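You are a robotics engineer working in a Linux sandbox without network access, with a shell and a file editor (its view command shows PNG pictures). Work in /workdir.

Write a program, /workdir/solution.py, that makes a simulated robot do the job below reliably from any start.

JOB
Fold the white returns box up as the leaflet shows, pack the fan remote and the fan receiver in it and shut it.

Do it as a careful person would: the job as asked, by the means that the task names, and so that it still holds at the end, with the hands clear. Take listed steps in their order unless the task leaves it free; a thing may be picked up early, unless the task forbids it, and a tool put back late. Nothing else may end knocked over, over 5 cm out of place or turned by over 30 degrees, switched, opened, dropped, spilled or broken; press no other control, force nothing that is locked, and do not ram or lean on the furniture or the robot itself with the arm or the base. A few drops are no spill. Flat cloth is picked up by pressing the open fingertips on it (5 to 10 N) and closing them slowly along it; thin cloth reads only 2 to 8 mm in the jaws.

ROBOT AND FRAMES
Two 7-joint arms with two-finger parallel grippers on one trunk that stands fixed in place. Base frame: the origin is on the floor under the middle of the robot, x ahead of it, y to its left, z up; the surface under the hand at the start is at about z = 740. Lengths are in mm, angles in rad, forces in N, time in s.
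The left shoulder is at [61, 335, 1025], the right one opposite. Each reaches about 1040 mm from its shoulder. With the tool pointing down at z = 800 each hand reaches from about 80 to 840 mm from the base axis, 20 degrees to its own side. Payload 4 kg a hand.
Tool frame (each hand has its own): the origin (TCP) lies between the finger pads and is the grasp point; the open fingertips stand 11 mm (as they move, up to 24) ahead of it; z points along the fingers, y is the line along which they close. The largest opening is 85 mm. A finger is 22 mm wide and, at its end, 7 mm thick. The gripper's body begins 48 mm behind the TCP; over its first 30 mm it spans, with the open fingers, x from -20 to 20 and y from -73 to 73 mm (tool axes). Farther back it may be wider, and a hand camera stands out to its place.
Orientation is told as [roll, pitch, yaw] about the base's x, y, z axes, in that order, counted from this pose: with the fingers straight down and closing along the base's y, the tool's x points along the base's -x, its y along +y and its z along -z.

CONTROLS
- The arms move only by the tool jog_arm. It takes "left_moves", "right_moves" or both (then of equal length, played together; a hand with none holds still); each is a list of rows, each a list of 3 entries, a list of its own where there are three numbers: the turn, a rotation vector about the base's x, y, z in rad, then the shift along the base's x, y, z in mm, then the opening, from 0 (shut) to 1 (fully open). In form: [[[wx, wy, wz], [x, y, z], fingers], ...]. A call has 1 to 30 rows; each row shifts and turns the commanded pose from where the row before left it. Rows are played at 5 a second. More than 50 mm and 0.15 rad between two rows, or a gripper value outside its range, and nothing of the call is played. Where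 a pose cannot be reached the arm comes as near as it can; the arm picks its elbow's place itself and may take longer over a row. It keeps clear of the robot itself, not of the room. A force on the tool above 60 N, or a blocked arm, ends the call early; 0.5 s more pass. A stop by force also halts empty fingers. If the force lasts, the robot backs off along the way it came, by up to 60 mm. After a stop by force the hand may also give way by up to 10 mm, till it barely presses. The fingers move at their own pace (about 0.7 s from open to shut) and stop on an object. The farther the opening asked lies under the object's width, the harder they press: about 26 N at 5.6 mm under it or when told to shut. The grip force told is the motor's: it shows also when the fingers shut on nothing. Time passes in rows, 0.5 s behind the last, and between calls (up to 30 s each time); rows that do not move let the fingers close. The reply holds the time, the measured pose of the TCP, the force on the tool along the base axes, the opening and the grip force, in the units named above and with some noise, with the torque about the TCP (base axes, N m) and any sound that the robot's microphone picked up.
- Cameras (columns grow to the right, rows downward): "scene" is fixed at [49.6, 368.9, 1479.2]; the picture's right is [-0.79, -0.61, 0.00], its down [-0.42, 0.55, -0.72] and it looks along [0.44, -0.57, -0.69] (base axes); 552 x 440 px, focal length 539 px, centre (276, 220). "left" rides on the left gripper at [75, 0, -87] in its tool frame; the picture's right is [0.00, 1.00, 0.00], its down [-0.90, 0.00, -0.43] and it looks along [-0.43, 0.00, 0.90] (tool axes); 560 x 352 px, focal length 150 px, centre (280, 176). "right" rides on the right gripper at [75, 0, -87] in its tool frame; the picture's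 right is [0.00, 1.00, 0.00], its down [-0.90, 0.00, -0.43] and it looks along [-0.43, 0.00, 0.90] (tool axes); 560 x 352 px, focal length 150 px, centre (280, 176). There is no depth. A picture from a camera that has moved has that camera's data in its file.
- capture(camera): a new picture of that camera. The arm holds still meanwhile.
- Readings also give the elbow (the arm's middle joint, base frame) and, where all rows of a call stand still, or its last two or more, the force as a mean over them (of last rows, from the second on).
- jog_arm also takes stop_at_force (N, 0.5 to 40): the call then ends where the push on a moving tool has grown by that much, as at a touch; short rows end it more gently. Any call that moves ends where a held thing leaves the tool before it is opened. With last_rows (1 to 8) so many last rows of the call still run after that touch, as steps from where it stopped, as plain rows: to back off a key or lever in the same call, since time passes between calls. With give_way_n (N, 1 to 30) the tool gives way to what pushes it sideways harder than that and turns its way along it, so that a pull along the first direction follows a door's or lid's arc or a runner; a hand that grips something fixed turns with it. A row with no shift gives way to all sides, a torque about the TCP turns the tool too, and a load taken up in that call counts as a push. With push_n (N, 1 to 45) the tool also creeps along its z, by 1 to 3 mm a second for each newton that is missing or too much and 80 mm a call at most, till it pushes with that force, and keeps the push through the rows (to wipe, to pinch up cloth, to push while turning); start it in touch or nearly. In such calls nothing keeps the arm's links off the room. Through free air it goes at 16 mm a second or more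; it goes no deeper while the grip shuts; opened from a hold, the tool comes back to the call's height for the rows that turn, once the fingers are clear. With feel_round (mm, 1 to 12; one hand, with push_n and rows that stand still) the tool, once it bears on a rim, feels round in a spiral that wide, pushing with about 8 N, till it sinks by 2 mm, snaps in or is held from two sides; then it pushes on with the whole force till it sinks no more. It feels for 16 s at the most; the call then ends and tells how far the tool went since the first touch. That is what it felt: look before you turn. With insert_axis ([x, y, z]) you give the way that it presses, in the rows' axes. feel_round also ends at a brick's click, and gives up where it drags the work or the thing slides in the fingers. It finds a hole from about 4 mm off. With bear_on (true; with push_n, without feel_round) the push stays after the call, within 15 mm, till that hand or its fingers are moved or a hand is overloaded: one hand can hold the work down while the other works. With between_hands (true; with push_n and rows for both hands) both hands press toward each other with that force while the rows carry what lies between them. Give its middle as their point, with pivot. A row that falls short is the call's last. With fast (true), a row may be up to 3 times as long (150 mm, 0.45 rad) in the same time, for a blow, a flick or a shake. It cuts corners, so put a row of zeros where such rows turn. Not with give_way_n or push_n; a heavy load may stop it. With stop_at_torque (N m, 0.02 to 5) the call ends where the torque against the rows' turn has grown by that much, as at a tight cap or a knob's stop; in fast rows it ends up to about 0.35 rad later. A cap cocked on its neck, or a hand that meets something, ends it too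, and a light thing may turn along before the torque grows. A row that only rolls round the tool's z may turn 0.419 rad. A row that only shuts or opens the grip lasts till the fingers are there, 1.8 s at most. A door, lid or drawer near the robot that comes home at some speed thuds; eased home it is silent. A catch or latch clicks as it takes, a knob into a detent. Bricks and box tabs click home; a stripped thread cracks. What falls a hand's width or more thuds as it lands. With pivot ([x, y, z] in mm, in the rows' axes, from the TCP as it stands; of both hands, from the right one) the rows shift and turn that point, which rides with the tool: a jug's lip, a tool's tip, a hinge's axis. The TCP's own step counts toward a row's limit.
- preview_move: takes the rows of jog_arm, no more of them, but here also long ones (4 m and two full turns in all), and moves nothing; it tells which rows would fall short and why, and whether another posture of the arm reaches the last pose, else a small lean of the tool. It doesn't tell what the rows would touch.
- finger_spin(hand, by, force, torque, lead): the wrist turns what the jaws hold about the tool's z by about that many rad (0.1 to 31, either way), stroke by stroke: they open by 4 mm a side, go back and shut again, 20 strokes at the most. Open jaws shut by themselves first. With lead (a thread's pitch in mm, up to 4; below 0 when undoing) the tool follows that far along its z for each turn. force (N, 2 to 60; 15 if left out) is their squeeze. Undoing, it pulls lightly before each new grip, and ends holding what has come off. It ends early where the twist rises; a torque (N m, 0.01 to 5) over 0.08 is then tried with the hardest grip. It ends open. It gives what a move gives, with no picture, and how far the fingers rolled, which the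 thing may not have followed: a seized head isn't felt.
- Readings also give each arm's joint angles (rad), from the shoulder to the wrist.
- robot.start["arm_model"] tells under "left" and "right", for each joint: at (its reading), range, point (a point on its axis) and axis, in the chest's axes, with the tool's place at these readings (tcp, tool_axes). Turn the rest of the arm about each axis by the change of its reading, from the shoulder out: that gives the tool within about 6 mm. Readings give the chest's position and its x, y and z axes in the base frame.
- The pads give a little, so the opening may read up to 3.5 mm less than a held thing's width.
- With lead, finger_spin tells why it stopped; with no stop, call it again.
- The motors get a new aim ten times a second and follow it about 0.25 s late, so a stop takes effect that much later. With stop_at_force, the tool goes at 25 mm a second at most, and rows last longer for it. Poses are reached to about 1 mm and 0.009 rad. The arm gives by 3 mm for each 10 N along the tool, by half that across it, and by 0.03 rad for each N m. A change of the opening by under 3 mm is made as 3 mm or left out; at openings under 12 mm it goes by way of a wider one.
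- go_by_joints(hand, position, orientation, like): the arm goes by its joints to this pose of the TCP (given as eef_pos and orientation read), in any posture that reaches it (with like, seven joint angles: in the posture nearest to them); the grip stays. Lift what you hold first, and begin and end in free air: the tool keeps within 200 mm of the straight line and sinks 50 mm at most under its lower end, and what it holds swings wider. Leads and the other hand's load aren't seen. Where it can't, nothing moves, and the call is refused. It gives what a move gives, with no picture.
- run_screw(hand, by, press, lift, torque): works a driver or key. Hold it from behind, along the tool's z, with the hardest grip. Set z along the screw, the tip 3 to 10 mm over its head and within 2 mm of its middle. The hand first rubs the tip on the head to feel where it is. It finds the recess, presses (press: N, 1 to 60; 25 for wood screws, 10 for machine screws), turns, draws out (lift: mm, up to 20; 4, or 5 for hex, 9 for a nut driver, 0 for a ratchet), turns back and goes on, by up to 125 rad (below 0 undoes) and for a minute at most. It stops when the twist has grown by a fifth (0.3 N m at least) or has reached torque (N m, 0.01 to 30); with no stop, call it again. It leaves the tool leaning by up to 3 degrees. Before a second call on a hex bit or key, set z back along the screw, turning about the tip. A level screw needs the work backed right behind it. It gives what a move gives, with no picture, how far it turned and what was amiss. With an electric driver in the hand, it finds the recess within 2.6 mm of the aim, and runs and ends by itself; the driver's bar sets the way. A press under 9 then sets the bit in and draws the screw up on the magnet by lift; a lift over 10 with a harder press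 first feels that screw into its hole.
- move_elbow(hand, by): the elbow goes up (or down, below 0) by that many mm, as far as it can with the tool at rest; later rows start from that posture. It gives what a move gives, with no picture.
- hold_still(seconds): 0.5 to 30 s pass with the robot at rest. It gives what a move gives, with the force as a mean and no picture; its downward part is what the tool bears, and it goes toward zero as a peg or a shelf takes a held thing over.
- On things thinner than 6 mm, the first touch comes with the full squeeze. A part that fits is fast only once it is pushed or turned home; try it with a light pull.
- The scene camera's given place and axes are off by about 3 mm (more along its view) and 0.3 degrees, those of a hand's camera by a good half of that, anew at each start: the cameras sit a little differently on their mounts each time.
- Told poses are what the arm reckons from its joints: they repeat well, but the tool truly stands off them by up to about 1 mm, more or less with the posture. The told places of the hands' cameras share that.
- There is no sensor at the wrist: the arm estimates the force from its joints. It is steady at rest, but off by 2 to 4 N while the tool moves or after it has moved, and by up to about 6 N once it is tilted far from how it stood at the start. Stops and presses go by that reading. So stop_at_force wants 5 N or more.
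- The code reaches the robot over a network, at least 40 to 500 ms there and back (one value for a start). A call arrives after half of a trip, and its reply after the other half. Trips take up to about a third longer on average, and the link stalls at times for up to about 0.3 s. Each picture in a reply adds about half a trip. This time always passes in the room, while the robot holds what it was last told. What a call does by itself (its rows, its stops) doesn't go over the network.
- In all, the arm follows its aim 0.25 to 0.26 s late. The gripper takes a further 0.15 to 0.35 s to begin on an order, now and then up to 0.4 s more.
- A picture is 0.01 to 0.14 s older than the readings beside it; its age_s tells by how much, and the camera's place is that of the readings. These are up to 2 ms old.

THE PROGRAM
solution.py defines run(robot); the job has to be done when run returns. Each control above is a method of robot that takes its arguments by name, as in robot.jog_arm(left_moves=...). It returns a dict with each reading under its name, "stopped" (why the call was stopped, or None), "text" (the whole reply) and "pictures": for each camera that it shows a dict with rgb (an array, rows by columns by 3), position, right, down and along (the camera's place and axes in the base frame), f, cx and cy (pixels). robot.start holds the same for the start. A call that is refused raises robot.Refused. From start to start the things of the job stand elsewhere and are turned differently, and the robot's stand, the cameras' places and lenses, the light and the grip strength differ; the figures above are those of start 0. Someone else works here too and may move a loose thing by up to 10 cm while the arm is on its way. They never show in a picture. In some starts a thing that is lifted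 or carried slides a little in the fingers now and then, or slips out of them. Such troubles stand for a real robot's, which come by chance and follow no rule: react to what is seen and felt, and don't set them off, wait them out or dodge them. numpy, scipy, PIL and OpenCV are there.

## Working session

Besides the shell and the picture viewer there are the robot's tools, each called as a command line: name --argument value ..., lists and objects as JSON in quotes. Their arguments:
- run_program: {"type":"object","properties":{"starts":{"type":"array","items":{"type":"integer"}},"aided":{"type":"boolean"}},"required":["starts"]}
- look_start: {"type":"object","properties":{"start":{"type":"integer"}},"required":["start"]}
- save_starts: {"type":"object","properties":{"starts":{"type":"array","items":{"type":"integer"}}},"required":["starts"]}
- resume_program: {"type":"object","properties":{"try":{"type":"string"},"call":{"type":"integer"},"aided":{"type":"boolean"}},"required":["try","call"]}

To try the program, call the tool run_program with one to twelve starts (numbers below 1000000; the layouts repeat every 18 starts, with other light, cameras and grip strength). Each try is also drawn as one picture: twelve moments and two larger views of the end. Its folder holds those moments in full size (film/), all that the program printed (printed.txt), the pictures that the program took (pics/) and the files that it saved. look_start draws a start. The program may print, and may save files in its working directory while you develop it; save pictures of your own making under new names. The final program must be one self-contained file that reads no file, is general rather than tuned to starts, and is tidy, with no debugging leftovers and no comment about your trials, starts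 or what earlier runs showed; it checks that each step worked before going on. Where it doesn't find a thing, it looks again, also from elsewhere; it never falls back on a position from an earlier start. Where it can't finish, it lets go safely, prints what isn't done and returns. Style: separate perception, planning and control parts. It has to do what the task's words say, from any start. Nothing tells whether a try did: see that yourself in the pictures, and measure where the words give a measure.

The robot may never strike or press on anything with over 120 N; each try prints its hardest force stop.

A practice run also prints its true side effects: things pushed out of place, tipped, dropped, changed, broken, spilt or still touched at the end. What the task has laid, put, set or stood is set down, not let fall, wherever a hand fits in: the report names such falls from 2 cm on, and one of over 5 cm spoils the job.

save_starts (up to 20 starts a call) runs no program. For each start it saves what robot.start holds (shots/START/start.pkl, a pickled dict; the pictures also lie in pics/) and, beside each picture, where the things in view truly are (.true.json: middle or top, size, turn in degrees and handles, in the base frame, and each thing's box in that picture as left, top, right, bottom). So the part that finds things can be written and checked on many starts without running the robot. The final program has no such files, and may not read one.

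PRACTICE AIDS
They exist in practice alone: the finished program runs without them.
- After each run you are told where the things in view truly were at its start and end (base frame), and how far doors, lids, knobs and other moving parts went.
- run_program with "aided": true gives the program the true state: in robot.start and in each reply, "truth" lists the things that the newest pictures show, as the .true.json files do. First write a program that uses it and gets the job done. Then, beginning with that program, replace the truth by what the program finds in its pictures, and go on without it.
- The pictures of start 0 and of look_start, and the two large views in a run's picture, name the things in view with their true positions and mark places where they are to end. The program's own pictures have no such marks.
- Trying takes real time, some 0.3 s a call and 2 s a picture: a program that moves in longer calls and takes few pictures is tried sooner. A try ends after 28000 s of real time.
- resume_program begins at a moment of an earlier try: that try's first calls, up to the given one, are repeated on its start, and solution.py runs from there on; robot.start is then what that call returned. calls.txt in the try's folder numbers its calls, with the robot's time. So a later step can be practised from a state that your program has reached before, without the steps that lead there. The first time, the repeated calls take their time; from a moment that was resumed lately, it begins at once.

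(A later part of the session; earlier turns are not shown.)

```bash
cd /workdir; cat src/d_ctrl.py
```

```text
# ======================================================================================
# Control: the arms
# ======================================================================================

ROWS_PER_SECOND, ROWS_PER_CALL, ROW_TURN = 5, 30, 0.145
TOOL_AT_REST = np.diag([-1.0, 1.0, -1.0])
NEWTONS_PER_MM = 2.3


class Arms:
    """Plays paths of poses and keeps track of what each hand was last told."""

    def __init__(self, robot):
        self.robot = robot
        self.reading = robot.start
        self.clicks = 0
        self.aim = {hand: self.measured(hand) for hand in HANDS}

    def measured(self, hand):
        axes = Rotation.from_euler("xyz", self.reading[f"{hand}_orientation"]).as_matrix() @ TOOL_AT_REST
        return Pose(vec(*self.reading[f"{hand}_eef_pos"]), axes, min(self.reading[f"{hand}_width"], FULL_OPENING))

    def force(self, hand):
        return vec(*self.reading[f"{hand}_ft_force"])

    def take_up(self, hand):
        """Counts the next rows from where the hand really is, which takes out the arm's own error."""
        self.aim[hand] = self.measured(hand).opened(self.aim[hand].opening)

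    def note(self, reply):
        self.reading = reply
        self.clicks += sum(line.count("click") for line in reply["text"].splitlines() if line.startswith("heard"))

    def wait(self, seconds):
        self.note(self.robot.hold_still(seconds=seconds))

    def rows(self, paths):
        """For each hand, the rows along its path and the pose after each. The hands keep in step."""
        played = {hand: [] for hand in paths}
        starts = {hand: self.aim[hand] for hand in paths}
        for index in range(max(map(len, paths.values()))):
            ends = {hand: path[min(index, len(path) - 1)] for hand, path in paths.items()}
            turns = {hand: Rotation.from_matrix(ends[hand].axes @ starts[hand].axes.T).as_rotvec() for hand in paths}
            shifts = {hand: ends[hand].position - starts[hand].position for hand in paths}
            count = int(np.ceil(max(max(np.linalg.norm(shifts[hand]) * ROWS_PER_SECOND / ends[hand].speed,
                                        np.linalg.norm(turns[hand]) / ROW_TURN, 1) for hand in paths) - 1e-6))
            for hand, end in ends.items():
                row = [(turns[hand] / count).tolist(), (shifts[hand] / count).tolist(), end.opening / FULL_OPENING]
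                for part in np.arange(1, count + 1) / count:
                    axes = Rotation.from_rotvec(turns[hand] * part).as_matrix() @ starts[hand].axes
                    played[hand].append((row, Pose(starts[hand].position + shifts[hand] * part, axes, end.opening)))
            starts = ends
        return played

    def move(self, paths, **options):
        """Plays a list of poses for each hand named in paths; fails if the hands don't get there."""
        played = self.rows(paths)
        for first in range(0, max(map(len, played.values())), ROWS_PER_CALL):
            part = {hand: rows[first:first + ROWS_PER_CALL] for hand, rows in played.items()}
            self.note(self.robot.jog_arm(**{f"{hand}_moves": [row for row, _ in rows] for hand, rows in part.items()},
                                         **options))
            self.aim.update({hand: rows[-1][1] for hand, rows in part.items()})
            if self.reading["stopped"]:
                for hand in HANDS:
                    self.take_up(hand)
                raise StepFailed(self.reading["stopped"])
        for hand in paths:
            aim, real = self.aim[hand], self.measured(hand)
            off_turn = Rotation.from_matrix(aim.axes @ real.axes.T).magnitude()
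            if np.linalg.norm(aim.position - real.position) > 35 or off_turn > 0.12:
                raise StepFailed(f"the {hand} hand did not get to its place")

    def way(self, hand, pose, height):
        """A path to a pose that crosses over with the fingertips no lower than height above the bench."""
        def raised(low):
            return low.moved(UP * max(0, BENCH + height - low.tip[2]))

        start, end = raised(self.aim[hand]), raised(pose)
        middle = replace(end, position=(start.position + end.position) / 2,
                         axes=Rotation.from_matrix([start.axes, end.axes]).mean().as_matrix())
        if start.axes[:, 0] @ end.axes[:, 0] < -0.2:
            middle = replace(middle, axes=ROOM.pose((0, 0, 0), UP, (1, 0, 0)).axes)
        return [start, middle, end, pose]

    def go(self, poses, height=85):
        """Brings hands through free air to poses in free air."""
        self.move({hand: self.way(hand, pose, height) for hand, pose in poses.items()})
        for hand in poses:
            self.take_up(hand)

    def turn_cameras_ahead(self, poses):
        """Goes to upright poses with the cameras ahead, round the way that unwinds the last joint."""
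        paths = {}
        for hand, pose in poses.items():
            start = self.aim[hand]
            swing = wrap(-np.degrees(np.arctan2(start.axes[1, 0], start.axes[0, 0])))
            wound = np.degrees(self.reading[f"{hand}_joint angles"][6])
            swing = min(swing - 360, swing, swing + 360, key=lambda s: abs(wound + LAST_JOINT_SENSE[hand] * s))
            middle = replace(pose, position=(start.position + pose.position) / 2, axes=turn(UP, swing / 2) @ start.axes)
            paths[hand] = [middle, pose]
        self.move(paths)

    def press(self, hand, force):
        """Goes on down, or eases off, till a hand that bears on something presses with this force."""
        for _ in range(3):
            missing = force - self.force(hand)[2]
            if abs(missing) < 3:
                break
            self.move({hand: [self.aim[hand].moved(-UP * np.clip(0.9 * missing / NEWTONS_PER_MM, -14, 10), 30)]})

    def set_opening(self, hand, opening):
        self.move({hand: [self.aim[hand].opened(opening)] * 4})

    def lift(self, hands, height=130):
        """Takes hands straight up off the work, gently at first."""
        def path(aim):
            return [aim.moved(UP * 35, 70), aim.moved(UP * max(35, BENCH + height - aim.tip[2]))]

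        self.move({hand: path(self.aim[hand]) for hand in hands})
        for hand in hands:
            self.take_up(hand)


LAST_JOINT_SENSE = {"left": -1, "right": -1}


# ======================================================================================
# Control: what the hands do with the card and the items
# ======================================================================================

def fingertip(frame, hand, place, lean, speed=TRAVEL_SPEED):
    """Shut jaws at a place, leaning to their own side to leave room for the other hand."""
    return frame.pose(place, leaning(OWN_SIDE[hand], lean), AHEAD, speed=speed)


class Section:
    """Poses of open jaws in the upright plane across a crease; the outer finger's pad does the work.

    s runs outward from the crease and z upward from the bench.
    """

    def __init__(self, frame, crease, outward, camera, opening):
        self.frame, self.camera, self.opening = frame, camera, opening
        self.crease, self.outward = vec(*crease, 0), vec(*outward, 0)

    def at(self, s, z, speed=TRAVEL_SPEED, lean=4.5, opening=None):
        opening = self.opening if opening is None else opening
        side = np.sign(np.cross(-UP, self.camera) @ self.outward)
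        return self.frame.pose(self.crease + s * self.outward + z * UP, leaning(self.outward, lean), self.camera,
                               opening, (0, side * opening / 2), speed)

    def arc(self, radius, angle, speed, lean=4.5):
        """The fingertip on the outer face of a panel that stands at this angle."""
        s = radius * cos(angle) + HALF_CARD * sin(angle)
        z = radius * sin(angle) + HALF_CARD * (1 - cos(angle)) + np.interp(angle, (150, 170), (0, 1.5))
        return self.at(s, z, speed, lean)

    def moved(self, shift):
        return Section(self.frame.moved(shift), self.crease[:2], self.outward[:2], self.camera, self.opening)


def slide_blank(arms, path):
    """Slides the flat blank along a path of frames under a fingertip of each hand."""
    spots = {"left": -100, "right": 170}

    def tips(frames, z, speed):
        return {hand: [fingertip(frame, hand, (0, v, z), 10, speed) for frame in frames] for hand, v in spots.items()}

    arms.go({hand: poses[0] for hand, poses in tips(path[:1], 25, TRAVEL_SPEED).items()}, height=110)
    arms.move(tips(path[:1], -3, 50))
    arms.move(tips(path, -3, 100))
    arms.lift(HANDS, 100)


def pin_card(arms, hand, frame, v, lean):
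    """Holds the card down on the bench with a fingertip."""
    arms.go({hand: fingertip(frame, hand, (0, v, 18), lean)}, height=100)
    arms.move({hand: [fingertip(frame, hand, (0, v, -13), lean, 50)]})
    if arms.force(hand)[2] < 15:
        raise StepFailed("the finger found nothing to hold down")


def pry_up(arms, hand, section, length, angles=(10, 22, 35, 48)):
    """Raises a flat panel by friction: the pad presses on its edge and carries it up a short arc.

    The other hand, which pins the card, leans against the push. Returns how far the card gave.
    """
    holder = OTHER[hand]
    pinned, before = arms.aim[holder], arms.measured(holder).position
    braced = pinned.moved(section.frame.axes @ section.outward * 4.5)
    radius = length - 12.5
    arms.go({hand: section.at(length + 8, 10)}, height=80)
    arms.move({hand: [section.at(length + 7, -1, 40), section.at(radius, -1, 30)]
               + [section.at(radius * cos(a), radius * sin(a), 16) for a in angles],
               holder: [pinned, braced]})
    return pinned, before


def raise_and_fold(arms, hand, section, length, angle, dwell, flat):
    """Folds a panel over to an angle and holds it there, since it springs about half way back."""
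    if flat:
        pinned, before = pry_up(arms, hand, section, length)
        arms.move({hand: [section.at(length + 6, 22, 60), section.at(length + 6, 2, 80)], OTHER[hand]: [pinned]})
        section = section.moved(1.15 * (arms.measured(OTHER[hand]).position - before))
    else:
        arms.go({hand: section.at(length + 8, 10)}, height=80)
        arms.move({hand: [section.at(length + 6, 2, 60)]})
    fold_over(arms, hand, section, length - 11, angle, dwell, lambda a: 4.5)


def fold_over(arms, hand, section, radius, angle, dwell, lean):
    arms.move({hand: [section.at(radius, 2 + 7.5 * sin(lean(0) - 4.5), 40, lean(0))]
               + [section.arc(radius, a, 35, lean(a)) for a in (15, 30, 45)]
               + [section.arc(radius, a, 60, lean(a)) for a in np.linspace(62, angle, 6)]})
    if dwell:
        arms.wait(dwell)
    arms.move({hand: [section.arc(radius, a, 90, lean(a)) for a in np.linspace(angle, 90, 4)[1:]]
               + [section.at(30, radius, 90, lean(90)), section.at(30, 85, lean=lean(90))]})


def fold_side(arms, frame, su, dwell, flat):
    section = Section(frame, (su * HALF_WIDTH, 30), (su, 0), OWN_SIDE["right"], FULL_OPENING)
    raise_and_fold(arms, "right", section, WALL, 150, dwell, flat)


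def fold_wing(arms, frame, su, dwell, flat):
    section = Section(frame, (su * LID_HALF_WIDTH, 226), (su, 0), OWN_SIDE["right"], FULL_OPENING)
    raise_and_fold(arms, "right", section, TUCK, 174, dwell, flat)


def fold_flap(arms, frame, angle):
    """Folds the flap, which already stands off the bench."""
    section = Section(frame, (0, FLAP_CREASE), (0, 1), AHEAD, 40)
    arms.go({"right": section.at(TUCK + 10, 12, lean=20)})
    arms.move({"right": [section.at(TUCK + 8, 4, 60, 20)]})
    fold_over(arms, "right", section, TUCK - 11, angle, 0, lambda a: np.interp(a, (0, 60, 130), (20, 10, 25)))


def fold_ear(arms, hand, frame, su, sv, dwell):
    """Sweeps an ear right round against its side, from where it springs back to a right angle.

    The finger pushes low down, where it turns the ear and not the side.
    """
    def at(angle, z=13, speed=110):
        along = vec(-su * sin(angle), sv * cos(angle), 0)
        push = vec(-su * cos(angle), -sv * sin(angle), 0)
        standoff = HALF_CARD + 11 * abs(push[0]) + 10 * abs(push[1])
        back = vec(su * np.interp(angle, (0, 120), (0.1, 0)), sv * np.interp(angle, (-30, 90), (0.1, 0.32)), 1)
        return frame.pose(vec(su * 89, sv * EAR_CREASE, z) + 44 * along - standoff * push, back, AHEAD, speed=speed)

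    arms.go({hand: at(-32, speed=TRAVEL_SPEED)})
    arms.move({hand: [at(a) for a in np.linspace(0, 178, 9)] + [at(178)]})
    if dwell:
        arms.wait(dwell)
    arms.move({hand: [at(a) for a in np.linspace(178, 60, 6)[1:]] + [at(60, 85, TRAVEL_SPEED)]})


def straighten_side(arms, frame, su, past, dwell):
    """Pushes a side that leans outward back to past mm beyond upright."""
    def at(u, z, speed):
        return frame.pose((su * u, -45, z), leaning(OWN_SIDE["left"], 15), AHEAD, 0, (FINGER_HALF_WIDTH * su, 0), speed)

    arms.go({"left": at(122, 36, TRAVEL_SPEED)})
    arms.move({"left": [at(HALF_WIDTH + HALF_CARD - past, 36, 70)]})
    if dwell:
        arms.wait(dwell)
    arms.move({"left": [at(110, 36, 100), at(110, 85, TRAVEL_SPEED)]})


def raise_front_wall(arms, frame):
    """Pries up the inner wall, raises the front wall by it and starts the roll over the ears."""
    edge = Section(frame, (0, FRONT_TOP - WALL_TOP / 2), (0, -1), AHEAD, 50)
    wall = Section(frame, (0, -HALF_DEPTH), (0, -1), AHEAD, 50)

    def over_top(angle, speed):
        return wall.at(-3.5 - 35 * sin(angle), 56 + 35 * cos(angle), speed, 25)

    pinned, _ = pry_up(arms, "left", edge, INNER_WALL + WALL_TOP / 2, (10, 22, 35, 48, 60))
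    arms.move({"left": [wall.at(87 * cos(a), 87 * sin(a), 60, lean) for a, lean in ((38, 12), (52, 20), (68, 25), (85, 25))],
               "right": [pinned]})
    arms.move({"left": [over_top(a, 60) for a in (20, 45, 70, 95, 120)]})
    arms.move({"left": [over_top(a, 90) for a in (90, 60, 30)] + [wall.at(54, 105, 120, 25), wall.at(100, 105, lean=25)]})


def roll_inner_wall(arms, frame):
    """One finger stands the front wall up while the other rolls the inner wall down behind it."""
    wall = Section(frame, (0, -HALF_DEPTH), (0, -1), AHEAD, 60)
    arms.go({"left": wall.at(118, 34, lean=35)}, height=80)
    arms.move({"left": [wall.at(64, 34, 80, 35), wall.at(HALF_CARD, 32, 60, 35)]})
    for z, lean, opening in ((28, 24, 52), (23, 12, 43), (18, 0, 34), (16, 0, 24)):
        arms.move({"left": [wall.at(HALF_CARD, z, 60, lean, opening)]})


def lock_front_wall(arms, frame):
    """With the jaws astride the rolled wall, presses its tabs into their slots.

    The hand leans so that its palm bears on the wall's top. Shutting the jaws brings the tabs
    over the slots; opening them under the load lets the tabs go in.
    """
    def astride(z, opening, speed=30):
        return frame.pose((-35, -EAR_CREASE, z), leaning(-AHEAD, 42), AHEAD, opening, speed=speed)

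    arms.move({"left": [frame.pose((0, -EAR_CREASE, 20), UP, AHEAD, 20), astride(18, 20, TRAVEL_SPEED), astride(-4, 20)]})
    arms.press("left", 45)
    arms.wait(2)
    clicks = arms.clicks
    for _ in range(3):
        arms.press("left", 18)
        arms.set_opening("left", 0)
        arms.press("left", 49)
        arms.set_opening("left", 16)
        if arms.clicks > clicks:
            break
    arms.wait(2)
    arms.move({"left": [astride(20, 16), *[astride(20, 30)] * 3, astride(95, 30, 100)]})


def raise_back_wall(arms, frame):
    """Gets a finger under the flap, stands the back wall up by the lid, and lays the lid back."""
    edge = Section(frame, (0, FLAP_CREASE), (0, 1), AHEAD, 60)
    wall = Section(frame, (0, HALF_DEPTH), (0, 1), AHEAD, 60)
    way_up = [(200, 9, 40), (193, 20, 40), (187, 36, 35), (183, 52, 30), (180, 68, 20), (180, 82, 15), (180, 98, 15)]
    way_down = [(180, 82, 15), (182, 68, 20), (186, 52, 25), (192, 36, 35), (200, 22, 45), (205, 10, 55),
                (290, 15, 55), (320, 25, 35)]

    def swing(stations, speed):
        return [wall.at(r * cos(a), HALF_CARD + r * sin(a), speed, lean) for r, a, lean in stations]

    pinned, _ = pry_up(arms, "right", edge, TUCK)
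    arms.move({"right": [edge.at(52, 24, 80), edge.at(52, 7, 120, 40), edge.at(8, 7, 60, 40)], "left": [pinned]})
    arms.move({"right": swing(way_up[:2], 80) + swing(way_up[2:], 120)})
    arms.move({"right": swing(way_down, 120)})


class Closing:
    """Shuts the lid: the right hand brings it over, the left hand tucks the flap in.

    The right jaws are open: one finger bears on the lid while the other backs the box.
    """
    TUCK_RISE = 27

    def __init__(self, arms, frame):
        self.arms, self.frame = arms, frame

    def right(self, v, z, lean, opening=FULL_OPENING, speed=120):
        return self.frame.pose((0, v, z), leaning(OWN_SIDE["right"], lean), AHEAD, opening, (0, -opening / 2), speed)

    def left(self, v, z, speed=120):
        side = OWN_SIDE["left"]
        return self.frame.pose((0, v, z), leaning(side, 18), side, 0, (-FINGER_HALF_WIDTH, 0), speed)

    def behind_wall(self, radius, angle, opening=FULL_OPENING):
        return self.right(HALF_DEPTH + radius * cos(angle) + 7 * sin(angle),
                          HALF_CARD + radius * sin(angle) - 7 * cos(angle), 47, opening)

    @staticmethod
    def lid_point(distance, rise, standoff=0.0):
        """v and z of a point on the lid when that stands rise degrees above level."""
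        return vec(HALF_DEPTH - distance * cos(rise) + standoff * sin(rise),
                   HALF_CARD + WALL + distance * sin(rise) + standoff * cos(rise))

    def on_lid(self, rise, speed=80):
        distance = np.interp(rise, (0, 13, 27, 42), (81.5, 79.5, 77, 74.5))
        lean = min(50, rise + 7.5)
        return self.right(*self.lid_point(distance, rise, HALF_CARD + 7.5 * max(0, sin(rise - lean))), lean, speed=speed)

    def on_flap(self, rise, angle, distance=32, speed=50):
        slope = angle - rise
        offset = vec(-distance * cos(slope) - HALF_CARD * sin(slope), -distance * sin(slope) + HALF_CARD * cos(slope))
        return self.left(*(self.lid_point(LID_DEPTH, rise) + offset), speed)

    def bring_over(self):
        self.arms.go({"left": self.left(-95, 30), "right": self.right(315, 32, 45, 30)}, height=130)
        self.arms.move({"left": [self.left(-79, 30, 60)],
                        "right": [self.right(258, 32, 45, 30), self.behind_wall(180, 17, 30),
                                  self.behind_wall(175, 28, 30), self.behind_wall(165, 42), self.behind_wall(150, 58)]})
        self.arms.move({"right": [self.behind_wall(138, 75), *map(self.on_lid, (90, 70, 55))]})
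        self.arms.move({"left": [self.left(-130, 35), self.left(-130, 140)], "right": [self.on_lid(50), self.on_lid(42)]})

    def tuck_flap(self):
        rise = self.TUCK_RISE
        self.arms.move({"right": [self.on_lid(35), self.on_lid(rise)]})
        self.arms.move({"left": [self.on_flap(rise, 15, 36, 120)] + [self.on_flap(rise, a) for a in (45, 65, 80, 95, 114)]})
        self.arms.move({"left": [self.on_flap(20, 112), self.left(-62, 64, 40)],
                        "right": [self.on_lid(20, 40), self.on_lid(13, 40)]})
        self.arms.move({"left": [self.left(-105, 68), self.left(-130, 140)]})

    def press_shut(self, dwell):
        self.arms.move({"right": [self.on_lid(6, 40), self.on_lid(-0.5, 40)]})
        self.arms.wait(dwell)

    def let_go(self):
        aim = self.arms.aim["right"]
        self.arms.move({"right": [aim.moved(self.frame.axes @ shift, speed) for shift, speed in
                                  (((0, 8, 15), 30), ((0, 60, 60), 60), ((0, 130, 130), TRAVEL_SPEED))]})


def pick_up(arms, item, grip, room):
    """Takes the item, with the jaws opened by room mm more than its width on the way down."""
    wide = grip.opened(item.width + room)
    arms.go({"left": wide.moved(UP * 22)}, height=80)
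    arms.move({"left": [wide.moved(0, 25)]}, stop_at_force=10)
    arms.set_opening("left", grip.opening)
    check_held(arms, item)


def check_held(arms, item):
    if abs(arms.measured("left").opening - item.width) > 4:
        raise StepFailed(f"the {item.name} is not in the jaws")


def set_down(arms, item, place, height):
    """Carries the held item over at this height and sets it down."""
    arms.move({"left": [arms.aim["left"].moved(UP * 15, 70)]})
    arms.go({"left": place.moved(UP * 14, 100)}, height)
    check_held(arms, item)
    arms.move({"left": [place.moved(0, 30)]})
    arms.set_opening("left", item.width + 6)
    arms.lift(["left"], 90)
```

```bash
cd /workdir; cat src/e_job.py dev/aid.py
```

```text
# ======================================================================================
# The job
# ======================================================================================

ATTEMPTS = 4
SIDES = [f"{flank} side" for flank in FLANKS]
WINGS = [f"{flank} wing" for flank in FLANKS]
SHUT = dict.fromkeys(set(PANELS) - {"base"}, 90.0)


class Job:
    """The steps of the job. Each one looks, acts, and looks again to see that it worked."""

    def __init__(self, robot):
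        self.arms = Arms(robot)
        self.box = None
        self.work = None
        self.places = {}
        self.pinned = None

    def steps(self):
        return [
            ("find the blank, the leaflet and the things to pack", self.survey),
            ("lay the blank ready", self.lay_ready),
            *[(f"fold up the {flank} side", self.side, flank) for flank in FLANKS],
            *[(f"fold in the {flank} {end} ear", self.ear, flank, end) for end in ENDS for flank in FLANKS],
            *[(f"stand the {flank} side upright", self.upright, flank) for flank in FLANKS],
            ("fold up the front wall", self.front_wall),
            ("roll the inner wall over and lock it", self.inner_wall),
            ("fold up the back wall", self.back_wall),
            *[(f"fold in the {flank} wing", self.wing, flank) for flank in FLANKS],
            ("fold in the flap", self.flap),
            *[(f"pack the {item.name}", self.pack, item) for item in ITEMS],
            ("shut the lid", self.shut),
        ]

    def carry_out(self, step, *arguments):
        """Runs a step till it reports success. After a mishap the hands first get clear of the work."""
        reason = "it did not come out right"
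        for attempt in range(ATTEMPTS):
            try:
                if step(attempt, *arguments):
                    return
            except StepFailed as failure:
                reason = str(failure)
                self.let_go()
        raise GaveUp(reason)

    def let_go(self):
        self.pinned = None
        self.arms.lift(HANDS, 150)

    # ---------------------------------------------------------------- looking

    def view(self, hand):
        return View(self.arms.robot.capture(camera=hand), hand, self.arms)

    def look(self, hand, v, expected=None):
        """Looks down on the box from over v, and measures its place and the creases in expected."""
        pose = self.box.frame.pose((35, v, 170), leaning(OWN_SIDE[hand], 8), AHEAD, FULL_OPENING)
        self.arms.go({hand: within_reach(hand, pose)})
        self.box = fit_box([self.view(hand)], self.box.folded(expected or {}), list(expected or ()))

    def look_for(self, item, floor=0.0):
        place = self.places[item]
        pose = ROOM.pose((place.x - 45, place.y, 125), UP, (1, 0, 0), FULL_OPENING)
        self.arms.go({"left": within_reach("left", pose)}, height=110)
        self.places[item] = find_item([self.view("left")], item, floor)

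    def pin(self, hand, v, lean, look_from):
        """Has one hand hold the card down at v; the other hand then looks where the card lies."""
        if self.pinned == (hand, v):
            return
        if self.pinned:
            self.arms.lift([self.pinned[0]], 100)
        self.pinned = None
        self.box = replace(self.box, lid_down=False)
        self.look(OTHER[hand], look_from)
        pin_card(self.arms, hand, self.box.frame, v, lean)
        self.pinned = hand, v
        self.box = replace(self.box, lid_down=v > HALF_DEPTH)
        self.look(OTHER[hand], look_from)

    # ---------------------------------------------------------------- getting ready

    def survey(self, attempt):
        poses = {"left": ROOM.pose((400, 190, 250), leaning((-1, 0, 0), 12), (1, 0, 0), FULL_OPENING),
                 "right": ROOM.pose((420, -250, 250), leaning((-1, 0, 0), 12), (1, 0, 0), FULL_OPENING)}
        self.arms.turn_cameras_ahead(poses)
        views = [self.view(hand) for hand in HANDS]
        self.box = find_blank(views)
        self.places = {item: find_item(views, item) for item in ITEMS}
        self.work = work_frame(leaflet_foot(views, self.box, self.places))
        return True

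    def lay_ready(self, attempt):
        for item in sorted(ITEMS, key=lambda item: -self.places[item].y):
            if is_in_the_way(item, self.places[item], slide_path(self.box.frame, self.work)):
                self.put_aside(item)
        self.look("right", 100)
        slide_blank(self.arms, slide_path(self.box.frame, self.work))
        self.box = replace(self.box, frame=self.work)
        self.arms.go({"left": fingertip(self.work, "left", (0, -150, 110), 15)})
        self.look("right", 110)
        return is_near(self.box.frame, self.work, 10, 3)

    def put_aside(self, item):
        self.look_for(item)
        others = {other: place for other, place in self.places.items() if other != item}
        goal = parking_place(item, self.places[item], others, self.work)
        grip, place = grip_poses(item, self.places[item], goal, 0, (0, 0))
        pick_up(self.arms, item, grip, 24)
        set_down(self.arms, item, place, 32)
        self.places[item] = goal
        self.look_for(item)

    # ---------------------------------------------------------------- folding

    def side(self, attempt, flank):
        name = f"{flank} side"
        self.pin("left", -45, 25, 110)
        fold_side(self.arms, self.box.frame, FLANKS[flank], 8 + 4 * attempt, flat=self.box.angles[name] < 15)
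        self.look("right", 110, {name: 83})
        return self.box.angles[name] > 72

    def ear(self, attempt, flank, end):
        name, sv = f"{flank} {end} ear", ENDS[end]
        hand = "right" if end == "back" else "left"
        self.pin(OTHER[hand], -45 * sv, 25, 110 * sv)
        fold_ear(self.arms, hand, self.box.frame, FLANKS[flank], sv, 3 * attempt)
        self.look(hand, 110 * sv, {name: 89, f"{flank} side": 68})
        return self.box.angles[name] > 78

    def upright(self, attempt, flank):
        name = f"{flank} side"
        self.pin("right", 45, 25, -110)
        straighten_side(self.arms, self.box.frame, FLANKS[flank], 4 + 3 * attempt, 2 * attempt)
        self.look("left", -110, {name: 83})
        return self.box.angles[name] > 78

    def front_wall(self, attempt):
        self.pin("right", 45, 25, -110)
        raise_front_wall(self.arms, self.box.frame)
        self.look("left", -110, {"front wall": 42, "inner wall": 50})
        return self.box.angles["front wall"] > 25

    def inner_wall(self, attempt):
        self.pin("right", 45, 25, -110)
        roll_inner_wall(self.arms, self.box.frame)
        lock_front_wall(self.arms, self.box.frame)
        self.look("left", -110, dict.fromkeys(["front wall", "wall top", "inner wall", *SIDES], 89))
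        return self.box.angles["front wall"] > 84 and self.arms.clicks > 0

    def back_wall(self, attempt):
        self.pin("left", 10, 15, 200)
        raise_back_wall(self.arms, self.box.frame)
        self.look("right", 260, {"back wall": 23, "flap": 18})
        return self.box.angles["back wall"] > 12

    def wing(self, attempt, flank):
        name = f"{flank} wing"
        self.pin("left", 155, 28, 270)
        fold_wing(self.arms, self.box.frame, FLANKS[flank], 1 + 4 * attempt, flat=self.box.angles[name] < 15)
        self.look("right", 270, {name: 90})
        return self.box.angles[name] > 85

    def flap(self, attempt):
        self.pin("left", 155, 28, 270)
        fold_flap(self.arms, self.box.frame, 112 + 10 * attempt)
        self.look("right", 270, {"flap": 54})
        return self.box.angles["flap"] > 42

    # ---------------------------------------------------------------- packing and shutting

    def pack(self, attempt, item):
        if self.pinned:
            self.arms.go({"right": fingertip(self.box.frame, "right", (0, 340, 150), 15)})
            self.arms.lift(["left"], 130)
            self.pinned = None
            self.box = replace(self.box, lid_down=False)
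            self.look("left", 0, {"back wall": 23})
        self.look_for(item)
        goal = packed_place(item, self.box.frame)
        grip, place = grip_poses(item, self.places[item], goal, item.packed_at[0] - item.held_at, (0, 2 * HALF_CARD))
        pick_up(self.arms, item, grip, 24)
        set_down(self.arms, item, place, 76)
        self.places[item] = goal
        self.look("left", 0)
        self.places[item] = find_item([self.view("left")], item, 2 * HALF_CARD)
        return lies_inside(item, self.places[item], self.box.frame)

    def shut(self, attempt):
        closing = Closing(self.arms, self.box.frame)
        closing.bring_over()
        closing.tuck_flap()
        self.look("left", -140, {"back wall": 87, "lid": 79, "flap": 93})
        closing.press_shut(8)
        closing.let_go()
        self.arms.wait(3)
        self.look("left", -140, {"back wall": 88, "lid": 91, "flap": 88})
        return self.box.angles["back wall"] > 82 and self.box.angles["back wall"] + self.box.angles["lid"] > 175


def run(robot):
    job = Job(robot)
    steps = job.steps()
    for index, (name, *step) in enumerate(steps):
        try:
            job.carry_out(*step)
        except GaveUp as failure:
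            job.let_go()
            print(f"Could not {name}: {failure}.")
            print("Not done: " + "; ".join(name for name, *_ in steps[index:]) + ".")
            return
    print("The box is folded, packed and shut.")


# ---- development overlay: truth in place of vision, logging, picture dump
import pickle, time
NAMES={'left side':'far side','right side':'near side','left back ear':'far back ear','right back ear':'near back ear','left front ear':'far front ear','right front ear':'near front ear','left lid wing':'far wing','right lid wing':'near wing','lid flap':'flap'}
TR={}; DUMP=[]; OLD={}; CALL=[0]; STEP=['']
def take_truth(rep):
    for x in rep.get('truth') or []:
        n=x['name'].replace('white returns box','').strip() or 'box'; x['t']=CALL[0]; TR[NAMES.get(n,n)]=x
def true_angles(): return {k:(TR[k]['now'] if k in TR and 'now' in TR[k] else 0.) for k in PANELS}
def true_box(lid_down=False):
    ang=true_angles(); t=TR.get('box'); b=Box(Frame(0,0,0),ang,lid_down); sh=b.panels(); P=[];Q=[]
    last=max(x['t'] for x in TR.values())
    for k,x in TR.items():
        if x['t']==last and k in PANELS and k in('front wall','back wall','lid','flap','far side','near side','inner wall') or (k=='box' and x['t']==last):
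            c=sh['base' if k=='box' else k][0]; P.append(c.mean(0)[:2]); Q.append(x['centre'][:2])
    P=np.array(P);Q=np.array(Q,float); p=P-P.mean(0); q=Q-Q.mean(0)
    yaw=np.degrees(np.arctan2((p[:,0]*q[:,1]-p[:,1]*q[:,0]).sum(),(p*q).sum()))%360 if len(P)>2 else t['yaw']%360
    o=Q.mean(0)-turn(UP,yaw)[:2,:2]@P.mean(0)
    return Box(Frame(o[0],o[1],yaw),ang,lid_down)
def true_item(item): t=TR[item.name]; return Frame(t['centre'][0],t['centre'][1],t['yaw']+90)
def short(k): return ''.join(w[0] for w in k.split()).upper() if k not in('lid','flap','front wall') else {'front wall':'FRONT'}.get(k,k.upper())
def f3(v): return '('+' '.join(f'{x:.0f}' for x in v)+')'
class Spy:
    def __init__(s,r): s.r=r; s.start=r.start; s.Refused=r.Refused; take_truth(r.start)
    def __getattr__(s,n):
        def call(**k):
            rep=getattr(s.r,n)(**k); CALL[0]+=1; take_truth(rep); return rep
        return call
def changes():
    return ' '.join(f'{short(k)}={a:.0f}' for k,a in true_angles().items() if abs(a-OLD.get(k,0))>0.8 and not OLD.update({k:a}))
_move=Arms.move
def move(s,paths,**k):
    import sys
    try: _move(s,paths,**k)
    except StepFailed as e: print('   FAIL',e); raise
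    finally:
        f=sys._getframe(1)
        out=f"   #{CALL[0]} t{s.reading['time']:.0f} {f.f_code.co_name}"
        for h in HANDS:
            m=s.measured(h); e=m.position-s.aim[h].position
            if np.abs(e).max()>2.5 or np.abs(s.force(h)).max()>6: out+=f" {h[0]}:e{f3(e)} F{f3(s.force(h))}"
        print(out,changes(),*[l for l in s.reading['text'].split('\n') if l.startswith('heard')])
Arms.move=move
_carry=Job.carry_out
def carry_out(s,step,*a):
    def wrapped(attempt,*a):
        STEP[0]=step.__name__+' '+' '.join(getattr(x,'name',x) for x in a)
        print(f"STEP {STEP[0]} try{attempt} #{CALL[0]} t{s.arms.reading['time']:.0f}")
        try: pickle.dump((s.box and (tuple(vars(s.box.frame).values()),s.box.angles,s.box.lid_down),s.work and tuple(vars(s.work).values()),{i.name:tuple(vars(p).values()) for i,p in s.places.items()},s.pinned,{h:tuple(vars(p).values()) for h,p in s.arms.aim.items()},s.arms.clicks),open(f'state_{CALL[0]}.pkl','wb'))
        except Exception as e: print(e)
        r=step(attempt,*a); print('  ->',r); return r
    _carry(s,wrapped,*a)
Job.carry_out=carry_out
_view=Job.view
def view(s,hand):
    rep=s.arms.robot.capture(camera=hand)
    DUMP.append(dict(step=STEP[0],hand=hand,call=CALL[0],picture=rep['pictures'][hand],reading={k:v for k,v in s.arms.reading.items() if k not in('pictures','truth','text','arm_model')},truth=pickle.loads(pickle.dumps(TR)),
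        box=s.box and (tuple(vars(s.box.frame).values()),s.box.angles,s.box.lid_down)))
    return View(rep['pictures'][hand],hand,s.arms.reading) if VISION else None
Job.view=view
if not VISION:
    def fit_box(views,box,free):
        b=true_box(box.lid_down); DUMP[-1].update(guess=(tuple(vars(box.frame).values()),box.angles,box.lid_down),free=free)
        print(f'   box {b.frame.x:.1f} {b.frame.y:.1f} {b.frame.yaw:.1f}',' '.join(f'{short(k)}={b.angles[k]:.0f}' for k in free)); return b
    def find_blank(views): return true_box()
    def find_item(views,item,floor=0): p=true_item(item); print('   item',item.name,f3((p.x,p.y,p.yaw))); return p
    def leaflet_foot(views,box,places):
        t=TR.get('box leaflet')
        if not t: return 700
        a=t['yaw']; print('   leaflet',t['centre'],a); return t['centre'][0]-96*abs(sin(a))-210*abs(cos(a))
_run=run
def run(robot):
    t0=time.time()
    try: _run(Spy(robot))
    finally:
        pickle.dump(DUMP,open('dump.pkl','wb')); print('real',round(time.time()-t0),'angles',' '.join(f'{short(k)}={a:.0f}' for k,a in true_angles().items()))
```

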